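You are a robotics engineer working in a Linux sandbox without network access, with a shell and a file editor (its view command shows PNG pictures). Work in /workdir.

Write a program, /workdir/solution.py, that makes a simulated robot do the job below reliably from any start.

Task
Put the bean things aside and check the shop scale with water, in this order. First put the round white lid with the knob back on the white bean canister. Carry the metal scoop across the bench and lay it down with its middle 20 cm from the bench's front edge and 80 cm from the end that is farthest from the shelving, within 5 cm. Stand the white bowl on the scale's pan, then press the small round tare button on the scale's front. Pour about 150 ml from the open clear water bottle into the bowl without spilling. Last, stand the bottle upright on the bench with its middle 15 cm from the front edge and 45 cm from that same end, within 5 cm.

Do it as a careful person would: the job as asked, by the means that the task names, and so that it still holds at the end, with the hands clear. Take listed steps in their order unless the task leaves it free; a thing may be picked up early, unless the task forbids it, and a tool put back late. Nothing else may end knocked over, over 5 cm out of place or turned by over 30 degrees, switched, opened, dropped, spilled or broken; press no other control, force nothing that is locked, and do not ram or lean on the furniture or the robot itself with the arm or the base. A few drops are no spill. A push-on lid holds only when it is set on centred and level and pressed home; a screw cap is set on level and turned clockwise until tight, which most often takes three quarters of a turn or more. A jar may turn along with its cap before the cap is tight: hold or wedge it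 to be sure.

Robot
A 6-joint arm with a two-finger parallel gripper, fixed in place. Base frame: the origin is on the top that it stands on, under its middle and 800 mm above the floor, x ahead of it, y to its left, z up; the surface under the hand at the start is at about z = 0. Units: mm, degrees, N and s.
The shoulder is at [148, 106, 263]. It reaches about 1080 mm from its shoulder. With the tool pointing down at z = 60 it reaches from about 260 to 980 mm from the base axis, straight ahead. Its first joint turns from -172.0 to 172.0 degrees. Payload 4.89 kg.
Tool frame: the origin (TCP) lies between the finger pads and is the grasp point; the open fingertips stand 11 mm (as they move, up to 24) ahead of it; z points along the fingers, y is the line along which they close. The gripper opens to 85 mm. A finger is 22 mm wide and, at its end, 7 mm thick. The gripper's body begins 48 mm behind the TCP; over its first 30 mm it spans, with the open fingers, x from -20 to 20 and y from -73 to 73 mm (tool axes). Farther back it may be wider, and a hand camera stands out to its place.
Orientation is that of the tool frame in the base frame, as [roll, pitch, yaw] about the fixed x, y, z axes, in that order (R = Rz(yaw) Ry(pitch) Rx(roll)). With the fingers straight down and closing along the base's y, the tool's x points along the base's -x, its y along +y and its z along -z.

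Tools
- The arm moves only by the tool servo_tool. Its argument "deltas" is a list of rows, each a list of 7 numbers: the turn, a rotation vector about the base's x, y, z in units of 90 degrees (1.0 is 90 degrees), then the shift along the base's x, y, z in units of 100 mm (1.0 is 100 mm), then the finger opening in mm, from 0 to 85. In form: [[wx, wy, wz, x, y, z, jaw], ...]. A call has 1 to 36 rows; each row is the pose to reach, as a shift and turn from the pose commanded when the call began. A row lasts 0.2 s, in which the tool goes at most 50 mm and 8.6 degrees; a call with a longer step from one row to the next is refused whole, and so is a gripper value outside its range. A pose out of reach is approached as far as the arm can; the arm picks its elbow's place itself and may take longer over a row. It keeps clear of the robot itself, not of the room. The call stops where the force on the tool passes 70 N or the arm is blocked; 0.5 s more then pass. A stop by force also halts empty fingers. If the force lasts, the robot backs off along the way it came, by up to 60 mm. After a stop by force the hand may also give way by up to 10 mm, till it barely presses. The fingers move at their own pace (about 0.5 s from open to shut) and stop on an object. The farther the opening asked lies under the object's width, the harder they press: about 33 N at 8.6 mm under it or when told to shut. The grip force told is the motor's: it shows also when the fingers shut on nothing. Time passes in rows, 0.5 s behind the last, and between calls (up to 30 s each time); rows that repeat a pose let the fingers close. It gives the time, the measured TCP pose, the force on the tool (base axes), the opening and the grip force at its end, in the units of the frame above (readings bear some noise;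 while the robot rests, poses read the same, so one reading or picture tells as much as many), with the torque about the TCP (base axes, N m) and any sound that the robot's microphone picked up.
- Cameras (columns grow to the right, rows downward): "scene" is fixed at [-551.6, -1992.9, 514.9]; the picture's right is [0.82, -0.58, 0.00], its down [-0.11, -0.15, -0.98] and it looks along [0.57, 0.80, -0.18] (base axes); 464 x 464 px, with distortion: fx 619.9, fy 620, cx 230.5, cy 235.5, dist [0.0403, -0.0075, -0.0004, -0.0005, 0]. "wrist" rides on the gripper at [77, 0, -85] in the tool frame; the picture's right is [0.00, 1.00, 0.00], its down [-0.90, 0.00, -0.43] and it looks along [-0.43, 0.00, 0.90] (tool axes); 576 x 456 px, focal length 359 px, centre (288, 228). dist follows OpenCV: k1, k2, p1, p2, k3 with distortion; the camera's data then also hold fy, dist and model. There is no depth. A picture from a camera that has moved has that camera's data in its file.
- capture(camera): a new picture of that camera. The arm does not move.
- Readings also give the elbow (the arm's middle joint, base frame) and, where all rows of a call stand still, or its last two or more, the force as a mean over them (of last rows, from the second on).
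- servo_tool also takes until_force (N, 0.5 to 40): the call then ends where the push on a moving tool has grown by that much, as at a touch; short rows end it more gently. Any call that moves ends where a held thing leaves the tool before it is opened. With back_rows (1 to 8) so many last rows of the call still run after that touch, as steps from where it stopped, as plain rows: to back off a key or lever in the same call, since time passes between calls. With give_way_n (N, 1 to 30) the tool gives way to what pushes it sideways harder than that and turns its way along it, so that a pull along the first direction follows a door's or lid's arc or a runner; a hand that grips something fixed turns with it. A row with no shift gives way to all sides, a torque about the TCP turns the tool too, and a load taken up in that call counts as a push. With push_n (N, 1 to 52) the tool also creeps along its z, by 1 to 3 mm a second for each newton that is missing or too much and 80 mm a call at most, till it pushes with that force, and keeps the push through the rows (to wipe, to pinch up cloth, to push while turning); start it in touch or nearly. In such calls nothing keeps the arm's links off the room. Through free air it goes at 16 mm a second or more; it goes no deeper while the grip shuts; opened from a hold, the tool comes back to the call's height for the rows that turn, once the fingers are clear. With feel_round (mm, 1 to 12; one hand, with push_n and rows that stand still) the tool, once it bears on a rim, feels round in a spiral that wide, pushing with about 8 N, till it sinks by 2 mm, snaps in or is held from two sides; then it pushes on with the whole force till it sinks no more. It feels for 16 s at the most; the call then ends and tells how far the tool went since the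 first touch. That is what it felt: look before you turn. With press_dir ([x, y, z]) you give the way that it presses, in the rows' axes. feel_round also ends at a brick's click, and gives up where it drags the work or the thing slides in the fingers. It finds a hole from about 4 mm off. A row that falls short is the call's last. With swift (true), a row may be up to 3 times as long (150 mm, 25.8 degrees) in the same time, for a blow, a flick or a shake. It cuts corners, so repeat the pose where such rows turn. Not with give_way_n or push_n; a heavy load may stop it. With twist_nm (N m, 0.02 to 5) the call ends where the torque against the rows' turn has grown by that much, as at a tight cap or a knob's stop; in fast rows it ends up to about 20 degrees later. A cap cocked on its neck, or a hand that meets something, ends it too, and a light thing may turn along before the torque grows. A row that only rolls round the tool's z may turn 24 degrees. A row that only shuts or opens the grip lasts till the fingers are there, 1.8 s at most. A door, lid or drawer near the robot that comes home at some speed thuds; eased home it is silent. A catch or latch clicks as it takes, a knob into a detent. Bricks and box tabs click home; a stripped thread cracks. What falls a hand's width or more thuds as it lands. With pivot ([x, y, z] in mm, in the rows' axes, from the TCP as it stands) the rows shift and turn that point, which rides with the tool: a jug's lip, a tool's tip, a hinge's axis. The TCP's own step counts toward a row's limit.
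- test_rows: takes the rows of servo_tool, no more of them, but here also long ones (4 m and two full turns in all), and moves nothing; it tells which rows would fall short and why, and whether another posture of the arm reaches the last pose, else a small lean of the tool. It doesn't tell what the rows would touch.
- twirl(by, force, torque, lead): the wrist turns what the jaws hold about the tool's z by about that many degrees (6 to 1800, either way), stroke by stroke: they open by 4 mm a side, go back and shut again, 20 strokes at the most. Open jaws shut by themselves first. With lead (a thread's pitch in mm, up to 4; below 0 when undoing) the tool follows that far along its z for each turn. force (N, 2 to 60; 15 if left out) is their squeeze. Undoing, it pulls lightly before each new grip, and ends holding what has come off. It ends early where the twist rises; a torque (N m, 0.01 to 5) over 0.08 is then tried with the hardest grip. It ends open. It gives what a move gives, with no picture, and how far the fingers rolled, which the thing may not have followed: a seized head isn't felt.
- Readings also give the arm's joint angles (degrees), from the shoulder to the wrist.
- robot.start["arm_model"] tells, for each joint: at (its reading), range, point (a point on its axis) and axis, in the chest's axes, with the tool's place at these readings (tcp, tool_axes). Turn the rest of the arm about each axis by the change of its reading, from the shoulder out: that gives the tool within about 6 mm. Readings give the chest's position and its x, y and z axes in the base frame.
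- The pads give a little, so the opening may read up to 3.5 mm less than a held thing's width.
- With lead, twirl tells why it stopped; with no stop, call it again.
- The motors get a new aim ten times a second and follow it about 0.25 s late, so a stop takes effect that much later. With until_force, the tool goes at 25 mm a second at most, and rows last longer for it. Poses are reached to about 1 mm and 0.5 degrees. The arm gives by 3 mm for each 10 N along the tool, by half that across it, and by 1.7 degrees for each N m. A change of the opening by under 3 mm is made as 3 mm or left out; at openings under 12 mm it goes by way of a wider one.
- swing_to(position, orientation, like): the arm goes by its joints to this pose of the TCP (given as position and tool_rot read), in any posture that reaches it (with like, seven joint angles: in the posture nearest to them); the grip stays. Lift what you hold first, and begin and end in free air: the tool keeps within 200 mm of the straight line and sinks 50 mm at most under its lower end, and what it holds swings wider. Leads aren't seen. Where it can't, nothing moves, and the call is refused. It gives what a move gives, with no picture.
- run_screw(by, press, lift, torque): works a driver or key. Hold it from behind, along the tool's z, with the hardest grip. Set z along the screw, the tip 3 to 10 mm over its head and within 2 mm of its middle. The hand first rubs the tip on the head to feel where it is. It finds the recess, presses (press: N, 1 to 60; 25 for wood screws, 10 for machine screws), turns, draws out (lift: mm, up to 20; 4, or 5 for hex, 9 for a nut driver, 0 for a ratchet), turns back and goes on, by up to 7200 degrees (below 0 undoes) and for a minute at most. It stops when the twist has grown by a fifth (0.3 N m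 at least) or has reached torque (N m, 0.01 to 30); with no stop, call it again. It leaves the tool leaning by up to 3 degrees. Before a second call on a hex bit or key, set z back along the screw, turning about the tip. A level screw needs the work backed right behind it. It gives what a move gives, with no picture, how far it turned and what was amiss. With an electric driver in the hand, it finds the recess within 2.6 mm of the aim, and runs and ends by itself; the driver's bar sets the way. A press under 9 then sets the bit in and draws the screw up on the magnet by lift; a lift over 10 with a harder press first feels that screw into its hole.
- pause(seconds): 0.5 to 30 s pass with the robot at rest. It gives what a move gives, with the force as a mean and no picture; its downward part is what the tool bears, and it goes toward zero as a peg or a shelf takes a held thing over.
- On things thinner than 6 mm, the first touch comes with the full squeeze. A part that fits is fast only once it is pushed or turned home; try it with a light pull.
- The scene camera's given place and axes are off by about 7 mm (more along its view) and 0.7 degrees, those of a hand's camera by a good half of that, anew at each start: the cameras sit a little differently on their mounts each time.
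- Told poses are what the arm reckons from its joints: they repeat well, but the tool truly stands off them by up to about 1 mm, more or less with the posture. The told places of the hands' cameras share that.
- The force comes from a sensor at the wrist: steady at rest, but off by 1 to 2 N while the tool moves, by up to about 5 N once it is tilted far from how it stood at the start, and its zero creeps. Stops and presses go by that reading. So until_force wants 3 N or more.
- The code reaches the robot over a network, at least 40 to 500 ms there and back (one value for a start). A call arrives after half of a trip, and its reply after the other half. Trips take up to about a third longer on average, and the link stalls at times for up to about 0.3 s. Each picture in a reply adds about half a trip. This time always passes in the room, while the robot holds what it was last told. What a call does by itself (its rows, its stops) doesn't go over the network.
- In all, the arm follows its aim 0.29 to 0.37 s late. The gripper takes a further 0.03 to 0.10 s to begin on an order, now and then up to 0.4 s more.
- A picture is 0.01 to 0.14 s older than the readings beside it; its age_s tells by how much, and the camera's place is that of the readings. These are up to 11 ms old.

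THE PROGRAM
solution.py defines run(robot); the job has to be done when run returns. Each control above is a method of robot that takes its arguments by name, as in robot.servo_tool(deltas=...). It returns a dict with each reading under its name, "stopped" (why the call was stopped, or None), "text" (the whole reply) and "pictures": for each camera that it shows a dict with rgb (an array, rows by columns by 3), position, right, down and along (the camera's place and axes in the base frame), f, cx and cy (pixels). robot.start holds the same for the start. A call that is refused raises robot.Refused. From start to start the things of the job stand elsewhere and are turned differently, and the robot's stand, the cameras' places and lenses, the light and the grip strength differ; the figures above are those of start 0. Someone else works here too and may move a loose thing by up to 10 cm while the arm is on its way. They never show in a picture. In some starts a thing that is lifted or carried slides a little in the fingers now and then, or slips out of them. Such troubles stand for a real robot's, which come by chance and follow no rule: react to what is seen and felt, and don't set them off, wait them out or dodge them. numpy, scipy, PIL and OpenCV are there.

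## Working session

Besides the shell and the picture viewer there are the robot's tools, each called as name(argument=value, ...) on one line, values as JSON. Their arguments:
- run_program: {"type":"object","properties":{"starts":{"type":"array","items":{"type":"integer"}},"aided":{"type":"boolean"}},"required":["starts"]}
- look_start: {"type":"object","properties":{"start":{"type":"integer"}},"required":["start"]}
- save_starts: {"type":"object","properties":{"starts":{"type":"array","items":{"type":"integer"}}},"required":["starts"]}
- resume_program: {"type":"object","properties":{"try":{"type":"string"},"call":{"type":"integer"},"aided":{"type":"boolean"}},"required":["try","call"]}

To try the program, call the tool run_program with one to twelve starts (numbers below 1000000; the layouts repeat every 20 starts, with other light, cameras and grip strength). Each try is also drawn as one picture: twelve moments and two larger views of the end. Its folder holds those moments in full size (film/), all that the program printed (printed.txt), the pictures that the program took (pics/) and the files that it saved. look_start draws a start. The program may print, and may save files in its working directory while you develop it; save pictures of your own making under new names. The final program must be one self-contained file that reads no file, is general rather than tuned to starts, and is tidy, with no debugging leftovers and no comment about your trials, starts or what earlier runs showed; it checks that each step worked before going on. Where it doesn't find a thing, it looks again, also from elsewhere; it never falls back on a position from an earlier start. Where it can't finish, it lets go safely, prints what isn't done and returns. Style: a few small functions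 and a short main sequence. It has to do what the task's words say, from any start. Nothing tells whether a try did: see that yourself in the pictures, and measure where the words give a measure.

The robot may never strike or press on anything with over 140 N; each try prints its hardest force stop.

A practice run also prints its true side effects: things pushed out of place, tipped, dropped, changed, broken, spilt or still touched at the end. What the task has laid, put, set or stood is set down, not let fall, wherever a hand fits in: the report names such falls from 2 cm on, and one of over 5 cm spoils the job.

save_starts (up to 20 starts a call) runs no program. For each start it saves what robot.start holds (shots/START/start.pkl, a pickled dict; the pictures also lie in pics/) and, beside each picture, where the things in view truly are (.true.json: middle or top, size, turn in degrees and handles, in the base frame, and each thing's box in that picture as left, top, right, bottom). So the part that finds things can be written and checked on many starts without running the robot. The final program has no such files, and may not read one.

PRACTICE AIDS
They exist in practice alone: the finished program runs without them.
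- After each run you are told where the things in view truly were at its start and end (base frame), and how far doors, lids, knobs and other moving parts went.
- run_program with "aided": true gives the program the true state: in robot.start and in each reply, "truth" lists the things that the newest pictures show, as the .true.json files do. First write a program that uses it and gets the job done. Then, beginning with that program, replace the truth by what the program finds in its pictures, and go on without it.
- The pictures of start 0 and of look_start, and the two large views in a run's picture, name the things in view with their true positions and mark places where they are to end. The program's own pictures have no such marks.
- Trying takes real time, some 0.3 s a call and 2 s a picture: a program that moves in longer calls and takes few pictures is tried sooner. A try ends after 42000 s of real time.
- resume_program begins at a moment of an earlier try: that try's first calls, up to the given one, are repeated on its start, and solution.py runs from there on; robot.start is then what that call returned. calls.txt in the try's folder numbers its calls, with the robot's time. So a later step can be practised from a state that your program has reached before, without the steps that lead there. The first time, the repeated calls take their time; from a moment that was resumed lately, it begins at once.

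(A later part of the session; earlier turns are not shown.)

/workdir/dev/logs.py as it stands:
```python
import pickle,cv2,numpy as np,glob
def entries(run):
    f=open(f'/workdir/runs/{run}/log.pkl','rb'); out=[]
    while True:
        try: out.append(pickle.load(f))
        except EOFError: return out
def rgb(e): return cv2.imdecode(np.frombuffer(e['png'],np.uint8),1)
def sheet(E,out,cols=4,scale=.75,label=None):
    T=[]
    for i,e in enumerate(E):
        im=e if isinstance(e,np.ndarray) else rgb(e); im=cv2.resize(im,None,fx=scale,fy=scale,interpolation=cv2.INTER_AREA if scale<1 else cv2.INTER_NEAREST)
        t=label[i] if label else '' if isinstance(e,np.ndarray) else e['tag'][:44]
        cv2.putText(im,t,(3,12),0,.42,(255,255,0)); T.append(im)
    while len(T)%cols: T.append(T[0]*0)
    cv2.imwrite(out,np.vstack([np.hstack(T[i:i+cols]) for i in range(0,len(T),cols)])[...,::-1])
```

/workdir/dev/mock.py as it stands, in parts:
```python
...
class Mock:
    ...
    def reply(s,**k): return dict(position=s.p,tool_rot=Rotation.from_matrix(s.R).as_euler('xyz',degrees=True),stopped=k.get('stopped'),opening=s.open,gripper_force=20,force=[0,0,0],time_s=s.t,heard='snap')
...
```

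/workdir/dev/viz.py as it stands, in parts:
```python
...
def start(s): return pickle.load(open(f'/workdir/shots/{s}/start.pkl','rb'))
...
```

run_program(starts=[201,202,203,204,207,214], aided=true)

```text
start 201: the program ran to its end; ended at 315 s after 168 calls; force stops 0; side effects: none; picture: runs/017_start201/film.png
truly, at the start (base frame, mm): bean canister middle [371.0, -251.0, 60.0], turned -45.0 degrees; flour scoop middle [499.0, -880.0, 21.0], turned -29.0 degrees; packing bench top top [267.0, -256.0, 0.0], turned -45.0 degrees; cereal bowl middle [516.0, -366.0, 34.0], turned 13.0 degrees; shop scale pan top [859.0, -527.0, 105.0], turned -45.0 degrees; shop scale tare button middle [786.0, -685.0, 64.0], slid to -0.0 (shut 0.0, open 2.0); water bottle middle [220.0, -544.0, 107.0], turned -149.0 degrees; price checker switch middle [595.0, -145.0, 284.0], turned to -7.0 degrees (shut -7.0, open 7.0); lid middle [728.0, -290.0, 59.0], turned 45.0 degrees; food box middle [728.0, -290.0, 30.0], turned 45.0 degrees; lid middle [299.0, -143.0, 22.0], turned -45.0 degrees; rubber stamp middle [438.0, -537.0, 39.0], turned -45.0 degrees; plastic bag middle [432.0, 7.0, 12.0], its own corners [[510.0, -166.0, 20.0], [614.0, -46.0, 24.0], [316.0, 189.0, 11.0], [232.0, 103.0, 18.0]], 68% lying open
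truly, at the end (base frame, mm): bean canister middle [371.0, -250.0, 60.0], turned -44.0 degrees; flour scoop middle [125.0, -405.0, 21.0], turned -126.0 degrees; packing bench top top [267.0, -256.0, 0.0], turned -45.0 degrees; cereal bowl middle [845.0, -525.0, 139.0], turned 3.0 degrees; shop scale tare button middle [786.0, -685.0, 64.0], slid to -0.0 (shut 0.0, open 2.0); water bottle middle [335.0, -687.0, 107.0], turned -13.0 degrees; rubber stamp middle [438.0, -537.0, 39.0], turned -45.0 degrees; ink pad middle [537.0, -622.0, 8.0], turned -45.0 degrees
truly, parts that move: shop scale tare button slides from 0 (shut) to 2 (open) mm: -0 at the start, -0 to 1.4 on the way, -0 at the end; price checker switch turns from -7 (shut) to 7 (open) degrees: -7 at the start, -7 to -7 on the way, -7 at the end; right packing bench drawer slides from 0 (shut) to 620 (open) mm: 0 at the start, 0 to 0 on the way, 0 at the end; top steel chest drawer slides from 0 (shut) to 455 (open) mm: 0 at the start, 0 to 0 on the way, 0 at the end
lid 20.7 [ 14 -12   0]
  off 90 9 20.7 [ 0.7 -0.8 10.6] [-1.9, -0.1, 14.8] 
  off 90 7 10.1 [ 0.2 -0.4  9.5] [-1.7, 2.5, 11.9] 
  off 90 5 7.8 [ 0.2 -1.   3.1] [-5.1, -2.0, 7.6] snap
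scoop 73.6 [16 20  0]
  touch -0.9
bowl 5.3 [81 18 90]
  touch 0.1
  button click
bottle 55.9 [-164   63    0]
  touch 4.9

start 202: the program ran to its end; ended at 294 s after 182 calls; force stops 0; side effects: none; picture: runs/017_start202/film.png
truly, at the start (base frame, mm): bean canister middle [471.0, -287.0, 60.0], turned 22.0 degrees; flour scoop middle [384.0, -726.0, 21.0], turned 86.0 degrees; packing bench top top [302.0, -221.0, 0.0], turned -45.0 degrees; cereal bowl middle [629.0, -375.0, 34.0], turned -45.0 degrees; shop scale pan top [894.0, -491.0, 105.0], turned -45.0 degrees; shop scale tare button middle [821.0, -650.0, 64.0], slid to -0.0 (shut 0.0, open 2.0); water bottle middle [260.0, -583.0, 107.0], turned -82.0 degrees; rubber stamp middle [474.0, -502.0, 39.0], turned -45.0 degrees; lid middle [177.0, -177.0, 7.0], turned -45.0 degrees; lid middle [334.0, -108.0, 22.0], turned -45.0 degrees
truly, at the end (base frame, mm): bean canister middle [471.0, -288.0, 60.0], turned 22.0 degrees; flour scoop middle [161.0, -364.0, 21.0], turned 135.0 degrees; packing bench top top [302.0, -221.0, 0.0], turned -45.0 degrees; cereal bowl middle [882.0, -489.0, 139.0], turned 50.0 degrees; shop scale tare button middle [821.0, -650.0, 64.0], slid to -0.0 (shut 0.0, open 2.0); water bottle middle [370.0, -648.0, 107.0], turned 180.0 degrees; rubber stamp middle [474.0, -502.0, 39.0], turned -45.0 degrees; ink pad middle [573.0, -587.0, 8.0], turned -45.0 degrees; lid middle [471.0, -288.0, 128.0], turned -58.0 degrees
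truly, parts that move: shop scale tare button slides from 0 (shut) to 2 (open) mm: -0 at the start, -0 to 1.3 on the way, -0 at the end; price checker switch turns from -7 (shut) to 7 (open) degrees: -7 at the start, -7 to -7 on the way, -7 at the end; left packing bench drawer slides from 0 (shut) to 620 (open) mm: 0 at the start, 0 to 0 on the way, 0 at the end; right packing bench drawer slides from 0 (shut) to 620 (open) mm: 0 at the start, 0 to 0 on the way, 0 at the end; top steel chest drawer slides from 0 (shut) to 455 (open) mm: 0 at the start, 0 to 0 on the way, 0 at the end
lid 20.7 [23  0  0]
  off 270 9 13.0 [ 0.3  0.2 12.9] [1.0, 0.8, 5.3] 
  off 270 7 13.2 [ 0.3 -0.5 12.6] [-6.0, 3.2, 22.6] 
  off 270 5 12.4 [-0.3  0.1 12.4] [-1.1, -0.1, 4.9] 
  off 270 3.5 11.7 [0.  1.  0.9] [1.4, 5.2, 10.1] snap
scoop 18.0 [-48   0   0]
  touch -0.6
While standing the bowl on the scale: the hand touched something on its way to the bowl.
   moved bowl [-23 -45   0   0   0   0] at 20 survey<place_bowl 142
bowl 5.1 [-82  18 -90]
  touch 0.7
  button click
bottle 56.1 [79 63  0]
  touch 0.3

start 203: the program ran to its end; ended at 300 s after 179 calls; force stops 0; side effects: none; picture: runs/017_start203/film.png
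truly, at the start (base frame, mm): bean canister middle [494.0, 142.0, 60.0], turned 55.0 degrees; flour scoop middle [742.0, -209.0, 21.0], turned 17.0 degrees; packing bench top top [370.0, 57.0, 0.0], turned 0.0 degrees; cereal bowl middle [710.0, 180.0, 34.0], turned 0.0 degrees; shop scale pan top [980.0, 285.0, 105.0], turned 0.0 degrees; shop scale tare button middle [1040.0, 121.0, 64.0], slid to -0.0 (shut 0.0, open 2.0); water bottle middle [542.0, -305.0, 107.0], turned -12.0 degrees; price checker switch middle [523.0, 369.0, 284.0], turned to -7.0 degrees (shut -7.0, open 7.0); rubber stamp middle [690.0, -20.0, 39.0], turned 0.0 degrees; lid middle [720.0, 360.0, 59.0], turned 90.0 degrees; food box middle [720.0, 360.0, 30.0], turned 90.0 degrees; lid middle [313.0, 160.0, 22.0], turned 0.0 degrees
truly, at the end (base frame, mm): bean canister middle [493.0, 142.0, 60.0], turned 55.0 degrees; flour scoop middle [367.0, -151.0, 21.0], turned -25.0 degrees; packing bench top top [370.0, 57.0, 0.0], turned 0.0 degrees; cereal bowl middle [968.0, 277.0, 139.0], turned 7.0 degrees; shop scale tare button middle [1040.0, 121.0, 64.0], slid to -0.0 (shut 0.0, open 2.0); water bottle middle [720.0, -198.0, 107.0], turned -58.0 degrees; rubber stamp middle [690.0, -20.0, 39.0], turned 0.0 degrees; ink pad middle [820.0, -10.0, 8.0], turned 0.0 degrees
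truly, parts that move: shop scale tare button slides from 0 (shut) to 2 (open) mm: -0 at the start, -0 to 1.6 on the way, -0 at the end; price checker switch turns from -7 (shut) to 7 (open) degrees: -7 at the start, -7 to -7 on the way, -7 at the end; left packing bench drawer slides from 0 (shut) to 620 (open) mm: 0 at the start, 0 to 0 on the way, 0 at the end; right packing bench drawer slides from 0 (shut) to 620 (open) mm: 0 at the start, 0 to 0 on the way, 0 at the end; top steel chest drawer slides from 0 (shut) to 455 (open) mm: 0 at the start, 0 to 0 on the way, 0 at the end
lid 21.1 [32  0  0]
  off 180 9 12.4 [ 1.6  0.3 10.9] [-3.4, 0.0, 22.2] 
  off 180 7 11.2 [1.2 0.9 8. ] [0.1, 0.0, 15.6] 
  off 180 5 7.3 [ 1.9 -0.1  2.3] [3.9, 2.0, 5.1] snap
scoop 18.0 [18  0  0]
  touch 0.0
While standing the bowl on the scale: the bowl is not in the fingers.
   moved bowl [-53 -71   0   0   0   0] at 20 survey<place_bowl 146
bowl 3.7 [70 18 90]
  touch 0.4
  button click
bottle 55.2 [28 63  0]
  touch 0.7

start 204: the program ran to its end; ended at 307 s after 184 calls; force stops 0; side effects: none; picture: runs/017_start204/film.png
truly, at the start (base frame, mm): bean canister middle [494.0, 124.0, 60.0], turned 5.0 degrees; flour scoop middle [863.0, -165.0, 21.0], turned -180.0 degrees; packing bench top top [370.0, 57.0, 0.0], turned 0.0 degrees; cereal bowl middle [660.0, 157.0, 34.0], turned -92.0 degrees; shop scale pan top [980.0, 285.0, 105.0], turned 0.0 degrees; shop scale tare button middle [1040.0, 121.0, 64.0], slid to -0.0 (shut 0.0, open 2.0); water bottle middle [599.0, -209.0, 107.0], turned 41.0 degrees; lid middle [250.0, 0.0, 7.0], turned 0.0 degrees
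truly, at the end (base frame, mm): bean canister middle [494.0, 124.0, 60.0], turned 5.0 degrees; flour scoop middle [376.0, -143.0, 21.0], turned 154.0 degrees; packing bench top top [370.0, 57.0, 0.0], turned 0.0 degrees; cereal bowl middle [969.0, 276.0, 139.0], turned -45.0 degrees; shop scale tare button middle [1040.0, 121.0, 64.0], slid to -0.0 (shut 0.0, open 2.0); water bottle middle [720.0, -198.0, 107.0], turned 75.0 degrees; rubber stamp middle [690.0, -20.0, 39.0], turned 0.0 degrees; ink pad middle [820.0, -10.0, 8.0], turned 0.0 degrees
truly, parts that move: shop scale tare button slides from 0 (shut) to 2 (open) mm: -0 at the start, -0 to 1.3 on the way, -0 at the end; price checker switch turns from -7 (shut) to 7 (open) degrees: -7 at the start, -7 to -7 on the way, -7 at the end; left packing bench drawer slides from 0 (shut) to 620 (open) mm: 0 at the start, 0 to 0 on the way, 0 at the end; right packing bench drawer slides from 0 (shut) to 620 (open) mm: 0 at the start, 0 to 0 on the way, 0 at the end; top steel chest drawer slides from 0 (shut) to 455 (open) mm: 0 at the start, 0 to 0 on the way, 0 at the end
lid 20.8 [32  0  0]
  off 0 9 12.8 [ 1.5  0.1 11.6] [1.5, 3.4, 20.3] 
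  off 0 7 11.8 [ 0.8 -0.  11.7] [0.7, 1.3, 10.5] 
  off 0 5 9.6 [0.6 0.2 6.3] [-3.7, -0.3, 16.5] 
  off 0 3.5 3.4 [-1.4 -0.4  1. ] [-6.2, -2.2, 7.7] snap
scoop 18.0 [1 0 0]
  touch -7.3
While standing the bowl on the scale: the hand touched something on its way to the bowl.
   moved bowl [71  4  0  0  0  0] at 20 survey<place_bowl 151
bowl 4.3 [-47  18 -90]
  touch 0.2
  button click
bottle 56.4 [-51  63   0]
  touch 1.2

start 207: the program ran to its end; ended at 367 s after 203 calls; force stops 0; side effects: none; picture: runs/017_start207/film.png
truly, at the start (base frame, mm): bean canister middle [480.0, 57.0, 60.0], turned 158.0 degrees; flour scoop middle [937.0, -219.0, 21.0], turned 48.0 degrees; packing bench top top [370.0, 57.0, 0.0], turned 0.0 degrees; cereal bowl middle [710.0, 180.0, 34.0], turned 0.0 degrees; shop scale pan top [980.0, 285.0, 105.0], turned 0.0 degrees; water bottle middle [648.0, 49.0, 107.0], turned -108.0 degrees; price checker switch middle [523.0, 369.0, 284.0], turned to -7.0 degrees (shut -7.0, open 7.0); lid middle [313.0, 160.0, 22.0], turned 0.0 degrees; plastic bag middle [301.0, 361.0, 12.0], its own corners [[478.0, 293.0, 20.0], [467.0, 452.0, 24.0], [89.0, 407.0, 11.0], [92.0, 287.0, 18.0]], 68% lying open
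truly, at the end (base frame, mm): bean canister middle [480.0, 58.0, 60.0], turned 158.0 degrees; flour scoop middle [366.0, -154.0, 21.0], turned -26.0 degrees; packing bench top top [370.0, 57.0, 0.0], turned 0.0 degrees; cereal bowl middle [971.0, 277.0, 139.0], turned -9.0 degrees; water bottle middle [720.0, -198.0, 107.0], turned -6.0 degrees; rubber stamp middle [690.0, -20.0, 39.0], turned 0.0 degrees; ink pad middle [820.0, -10.0, 8.0], turned 0.0 degrees; lid middle [480.0, 58.0, 128.0], turned -25.0 degrees
truly, parts that move: price checker switch turns from -7 (shut) to 7 (open) degrees: -7 at the start, -7 to -7 on the way, -7 at the end; shop scale tare button slides from 0 (shut) to 2 (open) mm: -0 at the start, -0 to 1.6 on the way, -0 at the end; left packing bench drawer slides from 0 (shut) to 620 (open) mm: 0 at the start, 0 to 0 on the way, 0 at the end; right packing bench drawer slides from 0 (shut) to 620 (open) mm: 0 at the start, 0 to 0 on the way, 0 at the end; top steel chest drawer slides from 0 (shut) to 455 (open) mm: 0 at the start, 0 to 0 on the way, 0 at the end
lid 20.4 [32  0  0]
  off 270 9 13.9 [ 1.   0.5 14. ] [-0.9, 0.5, 5.3] 
  off 270 7 14.1 [ 0.5  0.1 14.1] [-3.8, -0.3, 13.7] 
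  off 270 5 13.9 [ 0.6 -0.1 14.2] [-3.7, 0.5, 13.7] 
  off 270 3.5 13.8 [ 0.9 -0.2 13.8] [-1.3, -0.8, 5.9] 
  off 270 2 13.4 [ 2.2 -1.3  8.1] [2.3, -3.4, 25.3] 
  touch 18.6
  lid snap [-3.5, 2.8, 7.7] 158.2
scoop 18.0 [50 10  0]
  touch -1.3
While standing the bowl on the scale: stopped in row 7: the held thing left the tool; the commanded pose is now the measured one.
   moved bowl [-72  69   0   0   0   0] at 20 survey<place_bowl 188
bowl 3.2 [ -7  18 -90]
  touch 7.9
  button click
bottle 56.8 [-115   63    0]
  touch 2.0

start 214: the program ran to its end; ended at 296 s after 161 calls; force stops 0; side effects: none; picture: runs/017_start214/film.png
truly, at the start (base frame, mm): bean canister middle [406.0, -215.0, 60.0], turned -45.0 degrees; flour scoop middle [405.0, -677.0, 21.0], turned -9.0 degrees; packing bench top top [302.0, -221.0, 0.0], turned -45.0 degrees; cereal bowl middle [542.0, -347.0, 34.0], turned 98.0 degrees; shop scale pan top [895.0, -491.0, 105.0], turned -45.0 degrees; shop scale tare button middle [822.0, -649.0, 64.0], slid to -0.0 (shut 0.0, open 2.0); water bottle middle [354.0, -483.0, 107.0], turned -56.0 degrees; rubber stamp middle [474.0, -502.0, 39.0], turned -45.0 degrees; ink pad middle [573.0, -587.0, 8.0], turned -45.0 degrees
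truly, at the end (base frame, mm): bean canister middle [406.0, -215.0, 60.0], turned -45.0 degrees; flour scoop middle [152.0, -365.0, 21.0], turned -75.0 degrees; packing bench top top [302.0, -221.0, 0.0], turned -45.0 degrees; cereal bowl middle [883.0, -488.0, 139.0], turned -167.0 degrees; shop scale tare button middle [822.0, -649.0, 64.0], slid to -0.0 (shut 0.0, open 2.0); water bottle middle [370.0, -650.0, 107.0], turned -138.0 degrees; rubber stamp middle [474.0, -502.0, 39.0], turned -45.0 degrees; ink pad middle [573.0, -587.0, 8.0], turned -45.0 degrees
truly, parts that move: shop scale tare button slides from 0 (shut) to 2 (open) mm: -0 at the start, -0 to 1.3 on the way, -0 at the end; price checker switch turns from -7 (shut) to 7 (open) degrees: -7 at the start, -7 to -7 on the way, -7 at the end; right packing bench drawer slides from 0 (shut) to 620 (open) mm: 0 at the start, 0 to 0 on the way, 0 at the end; top steel chest drawer slides from 0 (shut) to 455 (open) mm: 0 at the start, 0 to 0 on the way, 0 at the end
lid 21.1 [8 0 0]
  off 90 9 13.0 [ 0.3 -0.6 13. ] [-0.4, 0.7, 6.4] 
  off 90 7 13.1 [ 0.5 -0.2 13.1] [-2.4, 3.6, 14.1] 
  off 90 5 12.8 [-0.3 -0.1 12.8] [-1.5, 1.6, 6.0] 
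  off 90 3.5 11.7 [ 1.1 -1.2  0.9] [-2.4, -3.9, 6.7] snap
scoop 18.2 [36  0  0]
  touch -0.2
bowl 5.3 [-81  18 -90]
  touch 0.7
  button click
bottle 54.8 [61 63  0]
  touch 0.2
```

```bash
cd /workdir
python3 - <<'E'
import sys; sys.path.insert(0,'dev')
from logs import *
T=[]
for r in ('017_start202','017_start203','017_start204','017_start207'):
    E=entries(r); print(r,len(E),round((E[-1]['real']-E[0]['real'])/60,1),[(i,e['tag'][:22],round(e['time'])) for i,e in enumerate(E) if 17<=i<=20])
    T+=[E[18],E[19],E[22],E[23]]
sheet(T,'/tmp/a.png',4,.6)
E
grep -n "" runs/017_start207/calls.txt | sed -n 95,110p | cut -c1-150
```

```text
017_start202 37 7.9 [(17, 'glance:scale<inspect<p', 123), (18, 'glance:bowl<inspect<ta', 126), (19, 'glance:bowl<take<take<', 130), (20, 'survey<place_bowl', 142)]
017_start203 37 8.2 [(17, 'glance:scale<inspect<p', 121), (18, 'glance:bowl<inspect<ta', 124), (19, 'glance:bowl<take<take<', 130), (20, 'survey<place_bowl', 146)]
017_start204 37 8.4 [(17, 'glance:scale<inspect<p', 129), (18, 'glance:bowl<inspect<ta', 133), (19, 'glance:bowl<take<take<', 138), (20, 'survey<place_bowl', 151)]
017_start207 37 10.2 [(17, 'glance:scale<inspect<p', 159), (18, 'glance:bowl<inspect<ta', 162), (19, 'glance:bowl<take<take<', 169), (20, 'survey<place_bowl', 188)]
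95:95 141.4 s servo_tool
96:96 145.5 s servo_tool
97:97 145.8 s test_rows
98:98 147.2 s servo_tool
99:99 147.4 s capture
100:100 147.9 s test_rows
101:101 150.7 s servo_tool
102:102 150.9 s capture
103:103 151.4 s test_rows
104:104 154.8 s servo_tool
105:105 155.0 s capture
106:106 155.5 s test_rows
107:107 158.9 s servo_tool
108:108 159.2 s capture
109:109 159.6 s test_rows
110:110 162.4 s servo_tool
```

View /tmp/a.png

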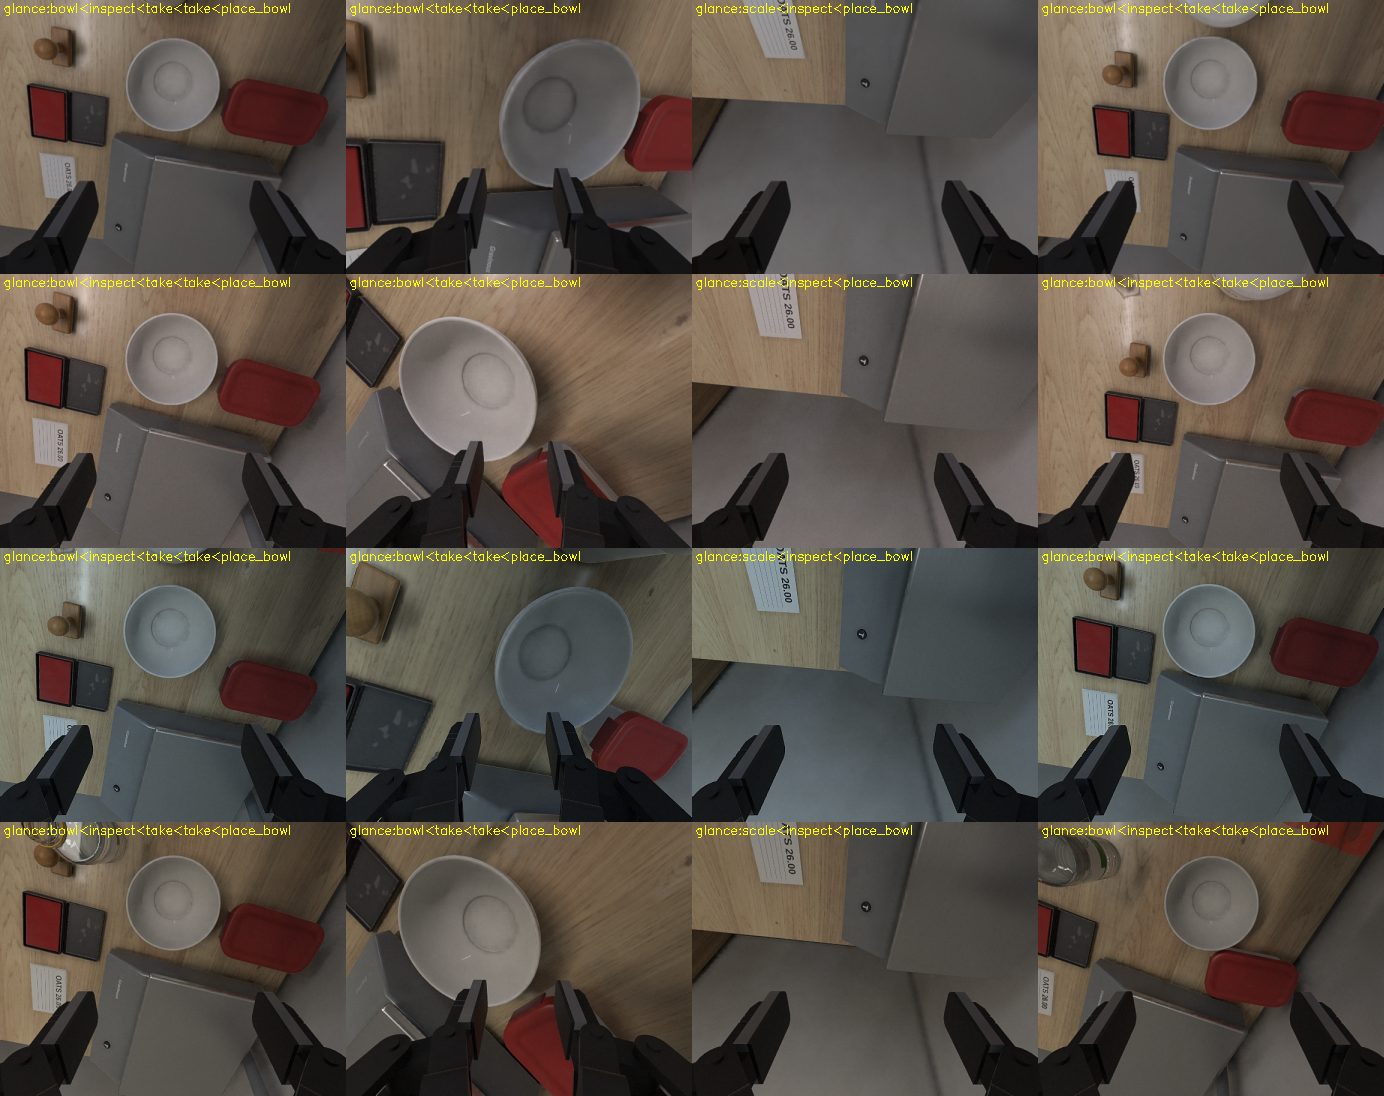

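```bash
cd /workdir && cat > dev/data.py <<'E'
"""Labelled wrist pictures in the true bench frame."""
import sys,glob,os,pickle; sys.path.insert(0,'/workdir/dev')
from logs import *
from scipy.spatial.transform import Rotation
def rz(a): return Rotation.from_euler('z',a,degrees=True).as_matrix()
NAMES={'bean canister':'canister','flour scoop':'scoop','cereal bowl':'bowl','water bottle':'bottle'}
def load(run):
    E=entries(run); pan=[t for e in E for t in e['truth'] if t['name']=='shop scale pan'][0]
    h=pan['yaw']; R=rz(h); o=np.array([*pan['top'][:2],0])-R@[-190,633,0]
    known={'lid':np.array([-857.,508,0,0]),'stamp':np.array([-480.,328,0,0]),'scale':np.array([-129.5,469,0,0])}
    for i,e in enumerate(E):
        e['run'],e['i'],e['o'],e['h']=run,i,o,h; seen={}
        for t in e['truth']:
            n=NAMES.get(t['name'])
            if not n: continue
            c=(np.array(t['centre'])-o)@R; hd=0
            if n=='scoop': d=(np.array(t['handles'][0])-o)@R-c; hd=np.degrees(np.arctan2(d[1],d[0]))
            seen[n]=np.array([c[0],c[1],t['foot_top_z'][0],hd])
        known.update(seen)
        if 'DEV' in e['tag']: known['lid']=None
        if e['tag']=='glance:lid<inspect<close_canister': known['lid']=np.r_[known['canister'][:2],106,0]
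        e['spots']=dict(known); e['seen']=set(seen)
        m=e['meta']; e['eye']=(m['position']-o)@R; e['axes']=R.T@np.array([m['right'],m['down'],m['along']]).T
    return E
def runs(pat='01[67]*'): return [os.path.basename(r) for r in sorted(glob.glob('/workdir/runs/'+pat)) if os.path.exists(r+'/log.pkl')]
def px(e,P):
    q=(np.array(P,float)-e['eye'])@e['axes']; m=e['meta']; return q[...,:2]/q[...,2:]*m['f']+[m['cx'],m['cy']]
E
python3 - <<'E'
import sys; sys.path.insert(0,'dev')
from data import *
T=[]
for r in runs():
    E=load(r); row=[]
    def crop(e,p,half):
        u=px(e,p); im=cv2.getRectSubPix(rgb(e),(2*half,2*half),tuple(map(float,u))); return cv2.resize(im,(150,150),interpolation=cv2.INTER_CUBIC)
    def best(name,z):
        c=[e for e in E[3:5] if name in e['spots']]; return min(c,key=lambda e:np.abs(px(e,np.r_[e['spots'][name][:2],z])-[288,200]).max())
    e=best('bottle',150); row.append(crop(e,np.r_[e['spots']['bottle'][:2],130],60))
    for tag in ('glance:bottle<inspect<take','glance:bottle<take'):
        e=[e for e in E if e['tag'].startswith(tag)][0]; row.append(crop(e,np.r_[e['spots']['bottle'][:2],190],90))
    row.append(crop(E[4],[-480,328,50],40))
    e=best('scoop',20); row.append(crop(e,np.r_[e['spots']['scoop'][:2],20],80))
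    e=[e for e in E if e['tag'].startswith('glance:scoop<inspect<take')][0]; row.append(crop(e,np.r_[e['spots']['scoop'][:2],20],130))
    row.append(crop(E[4],[-129,469,66],60))
    e=[e for e in E if e['tag'].startswith('glance:bowl<inspect<carry')][0]; row.append(crop(e,np.r_[e['spots']['bowl'][:2],173],150))
    e=[e for e in E if e['tag'].startswith('read_scale')][0]; row.append(crop(e,[-190,755,383],80))
    T.append(np.hstack(row)); print(r,E[0]['meta']['f'])
cv2.imwrite('/tmp/a.png',np.vstack(T)[...,::-1])
E
```

```text
016_start101 358.6
016_start108 358.6
016_start110 358.6
017_start201 358.6
017_start202 358.6
017_start203 358.6
017_start204 358.6
017_start207 358.6
017_start214 358.6
```

View /tmp/a.png

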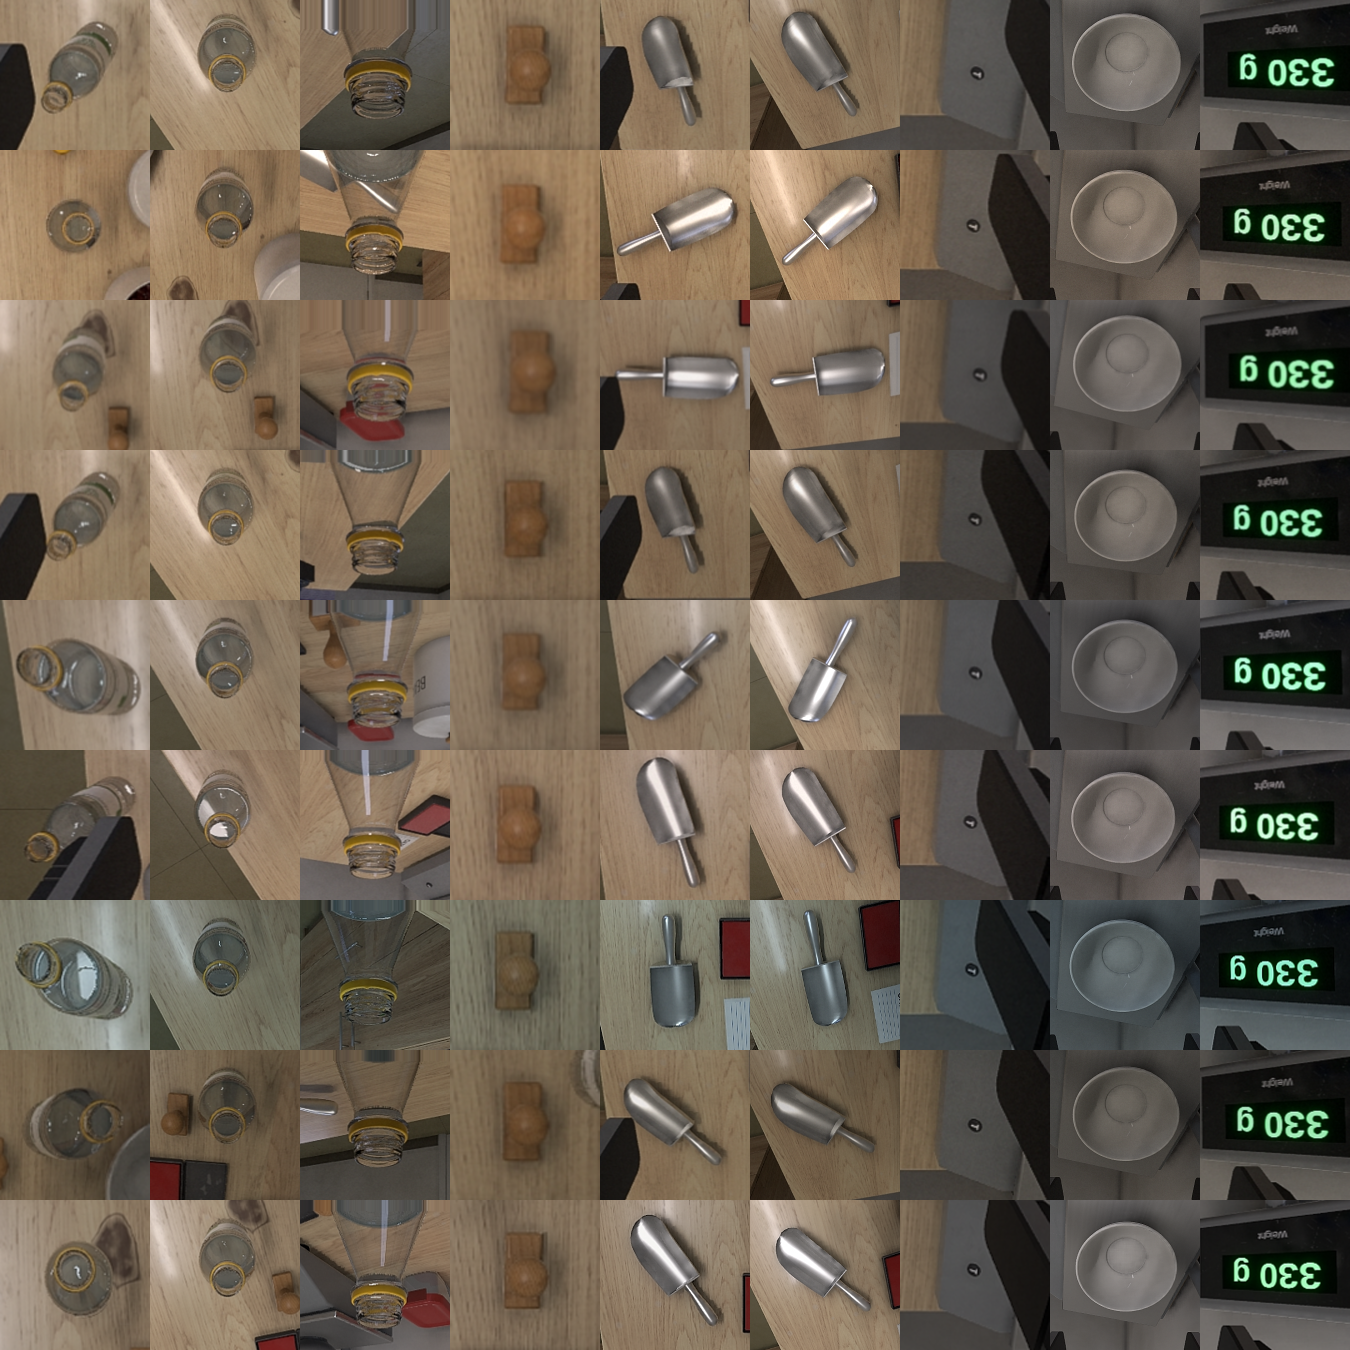

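```bash
cd /workdir && python3 - <<'E'
import sys; sys.path.insert(0,'dev')
from data import *
import collections
S=collections.defaultdict(list)
def ring(r,z,n=16): a=np.arange(n)*2*np.pi/n; return np.c_[r*np.cos(a),r*np.sin(a),np.full(n,z)]
def wood(im):
    p=im.reshape(-1,3)[::7].astype(float); k=p[:,1]*(p[:,1]-p[:,2]); return np.median(p[k>np.percentile(k,80)],0)
for r in runs():
    E=load(r); w=wood(rgb(E[1])); print(r,wood(rgb(E[0])),w,end=' ')
    lw=np.log(w+6)
    def add(k,e,P):
        u=px(e,P); ok=(u[:,0]>2)&(u[:,0]<573)&(u[:,1]>2)&(u[:,1]<260)
        if not ok.any(): return
        im=cv2.GaussianBlur(rgb(e),(0,0),.7); c=np.log(im[u[ok,1].round().astype(int),u[ok,0].round().astype(int)]+6.)-lw
        S[k].append(np.median(np.c_[c[:,0]-c[:,2],c[:,0]-2*c[:,1]+c[:,2],c.mean(1)],0))
    for e in E:
        s=e['spots']; t=e['tag']
        if 'survey' in t or 'inspect' in t:
            if 'bowl' in e['seen']: add('bowl' if s['bowl'][2]<5 else 'bowlpan',e,s['bowl'][:3]+ring(55,68))
            if s['lid'] is not None and e['i']<12: add('lid',e,s['lid'][:3]+ring(50,18)); add('knob',e,s['lid'][:3]+ring(4,43))
            if e['i']<7 and 'canister' in e['seen']: add('beans',e,s['canister'][:3]+ring(45,120))
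            if 'scoop' in e['seen']: add('scoop',e,s['scoop'][:3]+(ring(20,20)+[-45,0,0])@rz(s['scoop'][3]).T)
            add('stamp',e,ring(6,70)+[-480,328,0]); add('panel',e,ring(20,66)+[-129,469,0]); add('pan',e,ring(90,105)+[-190,633,0])
            add('floor',e,ring(40,0)+[-700,-80,0]); add('pallet',e,ring(40,0)+[-100,-80,0]); add('endfloor',e,ring(40,0)+[70,200,0]); add('wall',e,ring(30,0)+[-800,850,0])
            for x,y in ((-900,100),(-600,60),(-60,330),(-700,700),(-950,600),(-650,380)): add('wood',e,ring(25,0)+[x,y,0])
            add('box',e,ring(25,68)+[-450,708,0]); add('bag',e,ring(25,15)+[-800,700,0]); add('cap',e,ring(3,14)+[-920,348,0])
            if 'bottle' in e['seen']: add('water',e,s['bottle'][:3]+ring(15,110))
    print()
print('           warm(R-B)            pink(R-2G+B)        light   [5,50,95 pct]')
for k,v in S.items(): print(f'{k:9s}',len(v),*[np.round(np.percentile(np.array(v)[:,j],[5,50,95]),2) for j in range(3)])
E
```

```text
016_start101 [144. 124.  98.] [159. 137. 109.] 
016_start108 [169. 137. 102.] [181. 149. 114.] 
016_start110 [127. 108.  87.] [157. 135. 110.] 
017_start201 [171. 146. 115.] [160. 137. 109.] 
017_start202 [139. 120.  99.] [141. 123. 101.] 
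017_start203 [149. 126. 102.] [160. 136. 109.] 
017_start204 [109. 107.  91.] [126. 124. 106.] 
017_start207 [125. 108.  85.] [137. 118.  92.] 
017_start214 [161. 140. 115.] [152. 132. 108.] 
           warm(R-B)            pink(R-2G+B)        light   [5,50,95 pct]
lid       46 [-0.3  -0.29 -0.26] [0.07 0.08 0.1 ] [-0.16  0.02  0.18]
knob      35 [0.22 0.31 0.33] [-0.03 -0.01  0.01] [-0.52 -0.42 -0.28]
beans     27 [0.23 0.55 0.69] [0.59 0.9  1.07] [-2.38 -2.07 -1.81]
floor     97 [-0.06 -0.02  0.08] [-0.14 -0.1  -0.08] [-0.66 -0.56 -0.41]
wall      50 [-0.22 -0.19 -0.17] [0.07 0.09 0.11] [-1.11 -0.6  -0.41]
wood      411 [-0.1   0.02  0.56] [-0.02  0.01  0.53] [-0.69 -0.12  0.13]
bag       71 [0.56 0.6  0.67] [0.52 0.58 0.67] [-0.86 -0.7  -0.58]
cap       49 [0.48 1.11 1.17] [-0.93 -0.87 -0.34] [-0.52 -0.43 -0.14]
bowl      52 [-0.29 -0.26 -0.23] [0.06 0.07 0.09] [-0.45 -0.29  0.03]
stamp     76 [0.32 0.38 0.42] [-0.04 -0.02  0.  ] [-0.76 -0.46 -0.34]
water     72 [-0.28 -0.16  0.  ] [-0.03  0.01  0.05] [-0.57 -0.35  0.19]
scoop     55 [-0.33 -0.3  -0.27] [0.06 0.08 0.1 ] [-0.29 -0.05  0.15]
pallet    4 [0.17 0.19 0.2 ] [-0.    0.01  0.02] [-1.14 -1.12 -0.84]
endfloor  24 [-0.26 -0.23 -0.2 ] [0.05 0.07 0.09] [-0.67 -0.53 -0.44]
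panel     43 [-0.34 -0.32 -0.29] [0.05 0.06 0.08] [-0.54 -0.43 -0.34]
pan       42 [-0.3  -0.27 -0.24] [0.06 0.07 0.09] [-0.54 -0.44 -0.35]
box       20 [0.61 0.67 0.72] [0.93 0.97 1.01] [-1.21 -1.12 -1.  ]
bowlpan   29 [-0.28 -0.26 -0.23] [0.06 0.07 0.08] [-0.45 -0.22 -0.11]
```

```bash
cd /workdir && python3 - <<'E'
import cv2,numpy as np,glob
F=[cv2.imread(glob.glob(f'shots/{s}/pics/*wrist.png')[0]) for s in range(60)]
print(F[0].shape)
med=np.median([f[240:420] for f in F],0).astype(np.uint8)
g=lambda im:(255*(im/255.)**.5).astype(np.uint8)
rows=[np.hstack([cv2.resize(g(im[:,40:220]),None,fx=2.5,fy=2.5),cv2.resize(g(im[:,356:536]),None,fx=2.5,fy=2.5)]) for im in (med,F[3][240:420])]
cv2.imwrite('/tmp/a.png',np.vstack(rows))
E
```

```text
(456, 576, 3)
```

View /tmp/a.png

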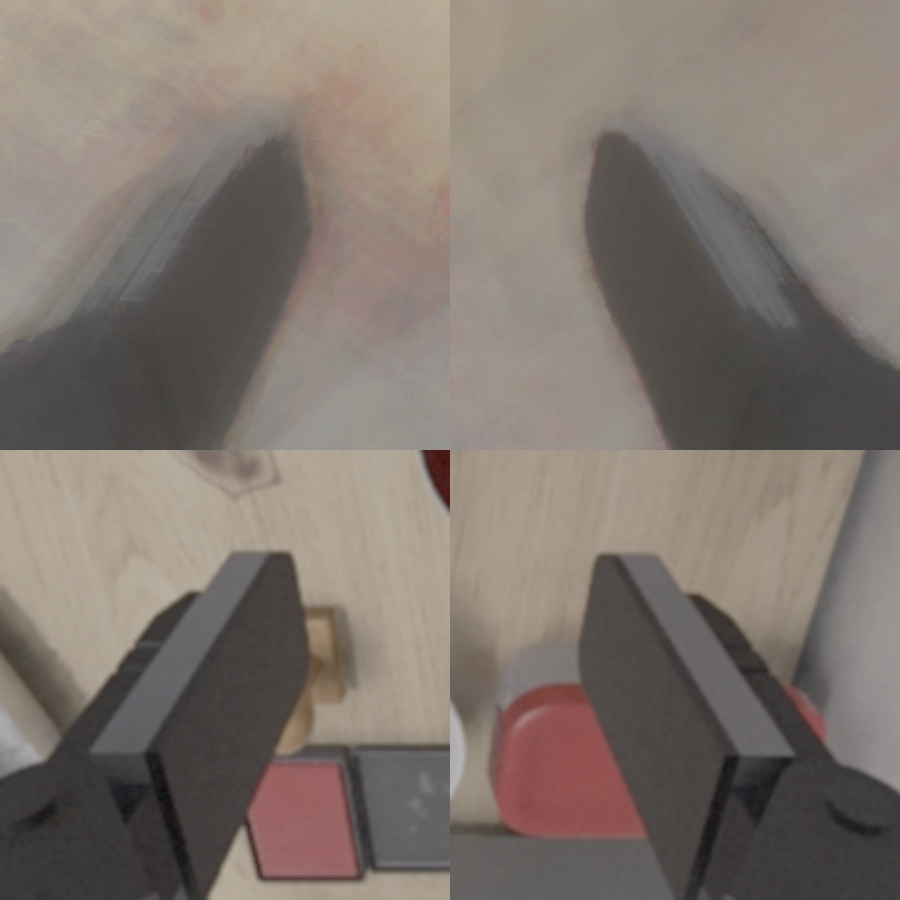

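```bash
cd /workdir && cat > src/b_see.py <<'E'

# ---------------------------------------------------------------- seeing

# In pixels, for the left finger when open: the outline of its tip, and all that it may hide.
FINGERTIP = np.array([(118, 316), (133, 290), (156, 290), (164, 330), (138, 395), (90, 395)])
FINGER = np.array([(-150, 400), (40, 350), (122, 280), (163, 280), (172, 332), (150, 390), (200, 470), (-150, 470)])
FINGERTIP_DEPTH = 115


def ramp(value, none, full):
    return np.clip((value - none) / (full - none), 0, 1)


def colours(rgb, wood):
    """Each pixel's warmth, pinkness and lightness, as logarithms relative to the bench's wood."""
    logs = np.log((cv2.GaussianBlur(np.float32(rgb), (0, 0), .8) + 6) / (wood + 6))
    return np.float32(logs @ np.array([(1, 0, -1), (1, -2, 1), (1 / 3, 1 / 3, 1 / 3)]).T)


def calibrate(arm):
    """Take the wood's colour from a view of the bench, and the camera's seat from the open fingertips."""
    picture = arm.robot.capture(camera='wrist')['pictures']['wrist']
    pixels = np.float32(picture['rgb']).reshape(-1, 3)
    tan = pixels[:, 1] * (pixels[:, 1] - pixels[:, 2])
    arm.wood = np.median(pixels[tan > np.percentile(tan, 80)], axis=0)
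    light = np.minimum(colours(picture['rgb'], arm.wood)[..., 2], -.6)
    shape = cv2.fillPoly(np.zeros(light.shape, np.float32), [FINGERTIP], 1)
    outline = (cv2.GaussianBlur(shape, (0, 0), 2) - cv2.GaussianBlur(shape, (0, 0), 1))[280:385, 122:175]
    (left_u, left_v), (right_u, right_v) = (
        np.subtract(cv2.minMaxLoc(cv2.matchTemplate(side[250:415, 92:205], outline, cv2.TM_CCORR))[3], 30)
        for side in (light, cv2.flip(light, 1)))
    nearer = -(left_u + right_u) / 2 / (picture['cx'] - 150)
    shift = [right_u - left_u, 2 * nearer * (290 - picture['cy']) - left_v - right_v, 2 * nearer * picture['f']]
    arm.camera_shift = np.array(shift) / 2 * FINGERTIP_DEPTH / picture['f']


class View:
    """A new picture from the hand's camera."""

    def __init__(self, arm):
        picture = arm.robot.capture(camera='wrist')['pictures']['wrist']
        self.rgb, self.focal, self.centre = picture['rgb'], picture['f'], (picture['cx'], picture['cy'])
        self.axes = arm.frame.T @ np.array([picture['right'], picture['down'], picture['along']]).T
        self.eye = arm.from_base(picture['position']) + self.axes @ arm.camera_shift
        self.colours = colours(self.rgb, arm.wood)
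        shut = 85 - arm.reply['opening']
        for side in (1, -1):
            finger = (FINGER + [1.5 * shut, -.3 * shut] - self.centre) * [side, 1] + self.centre
            finger -= arm.camera_shift[:2] * self.focal / FINGERTIP_DEPTH
            cv2.fillPoly(self.colours, [np.int32(finger)], (np.nan,) * 3)

    def sample(self, points, layers=None):
        """The layers of the picture (its colours, if left out) at a table of points; nan where hidden."""
        seen = np.float32(points - self.eye) @ np.float32(self.axes)
        pixels = seen[..., :2] * (self.focal / np.maximum(seen[..., 2:], 1)) + np.float32(self.centre)
        values = cv2.remap(self.colours if layers is None else layers, np.float32(pixels), None,
                           cv2.INTER_LINEAR, borderValue=(np.nan,) * 3)
        return np.moveaxis(values, -1, 0)
E
cat > dev/fake.py <<'E'
"""Replays a logged picture to the vision code."""
import sys; sys.path.insert(0,'/workdir/dev')
from data import *
import types
S=types.ModuleType('S'); exec(''.join(open('/workdir/src/'+f).read() for f in ('a_arm.py','b_const.py','b_see.py')),S.__dict__)
class FakeArm:
    def __init__(s,E=None):
        s.robot=s
        if E: s.show(E[0]); S.calibrate(s)
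    def show(s,e,frame=None):
        s.e=e; s.origin,h=frame or (e['o'],e['h']); s.frame=rz(h); s.reply={'opening':e['jaw']}; return s
    def capture(s,camera): return {'pictures':{'wrist':dict(s.e['meta'],rgb=rgb(s.e))}}
    def from_base(s,p): return (np.asarray(p,float)-s.origin)@s.frame
    def view(s,e,frame=None): return S.View(s.show(e,frame))
E
python3 - <<'E'
import sys; sys.path.insert(0,'dev')
from fake import *
np.set_printoptions(precision=1,suppress=True)
A=[]
for s in range(60):
    st=pickle.load(open(f'shots/{s}/start.pkl','rb')); a=FakeArm(); a.capture=lambda camera:st; S.calibrate(a); A.append(a.camera_shift)
A=np.array(A); print(A.mean(0),A.std(0),abs(A).max(0))
T=[]
for r in runs():
    E=load(r); out=[]
    for i in (0,1,3,11): a=FakeArm(E[i:]); out.append(a.camera_shift)
    print(r,*out)
a=FakeArm(E)
for i in (3,7,8,13,14,19,22,28,29,30,31,23):
    v=a.view(E[i]); im=v.rgb.copy(); im[np.isnan(v.colours[...,0])]+=np.uint8([0,60,0]); T.append(im)
sheet(T,'/tmp/a.png',4,.55)
E
```

```text
[ 0.3 -0.7  0.7] [2.7 2.4 5.6] [ 7.4  7.2 14.6]
016_start101 [-1.  -0.2  8.3] [-1.  -0.5  8.3] [-1.  -0.3  8.3] [-1.  -0.5  9.2]
016_start108 [ 1.1 -4.1  2.9] [ 1.4 -4.3  2.9] [ 1.4 -3.8  2.9] [ 1.3 -3.9  3.3]
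016_start110 [-1.6 -0.1  6.7] [-1.3 -0.3  6.7] [-1.4 -0.2  7.1] [-1.6 -0.3  6.7]
017_start201 [ 0.2 -0.8 -3.7] [ 0.2 -0.6 -3.7] [ 0.  -0.7 -3.3] [ 0.2 -0.8 -2.9]
017_start202 [-0.8 -4.3  1.2] [-0.5 -4.3  1.2] [-1.8 -6.6  4.6] [-0.6 -4.2  1.7]
017_start203 [ 2.1 -3.6 -2.9] [ 1.9 -3.8 -2.5] [ 1.9 -3.8 -2.5] [ 1.9 -3.8 -2.5]
017_start204 [ 3.2 -2.1 -0.8] [ 3.2 -2.2 -0.8] [ 3.2 -2.1 -0.8] [ 3.2 -2.1 -0.8]
017_start207 [  5.   -6.4 -12.1] [-1.1  1.6  3.7] [-1.3  2.   4.2] [-1.3  1.5  4.2]
017_start214 [-0.5 -1.7 -6.2] [-0.3 -1.8 -5.8] [-0.5 -1.7 -5.4] [-0.5 -1.7 -5.4]
```

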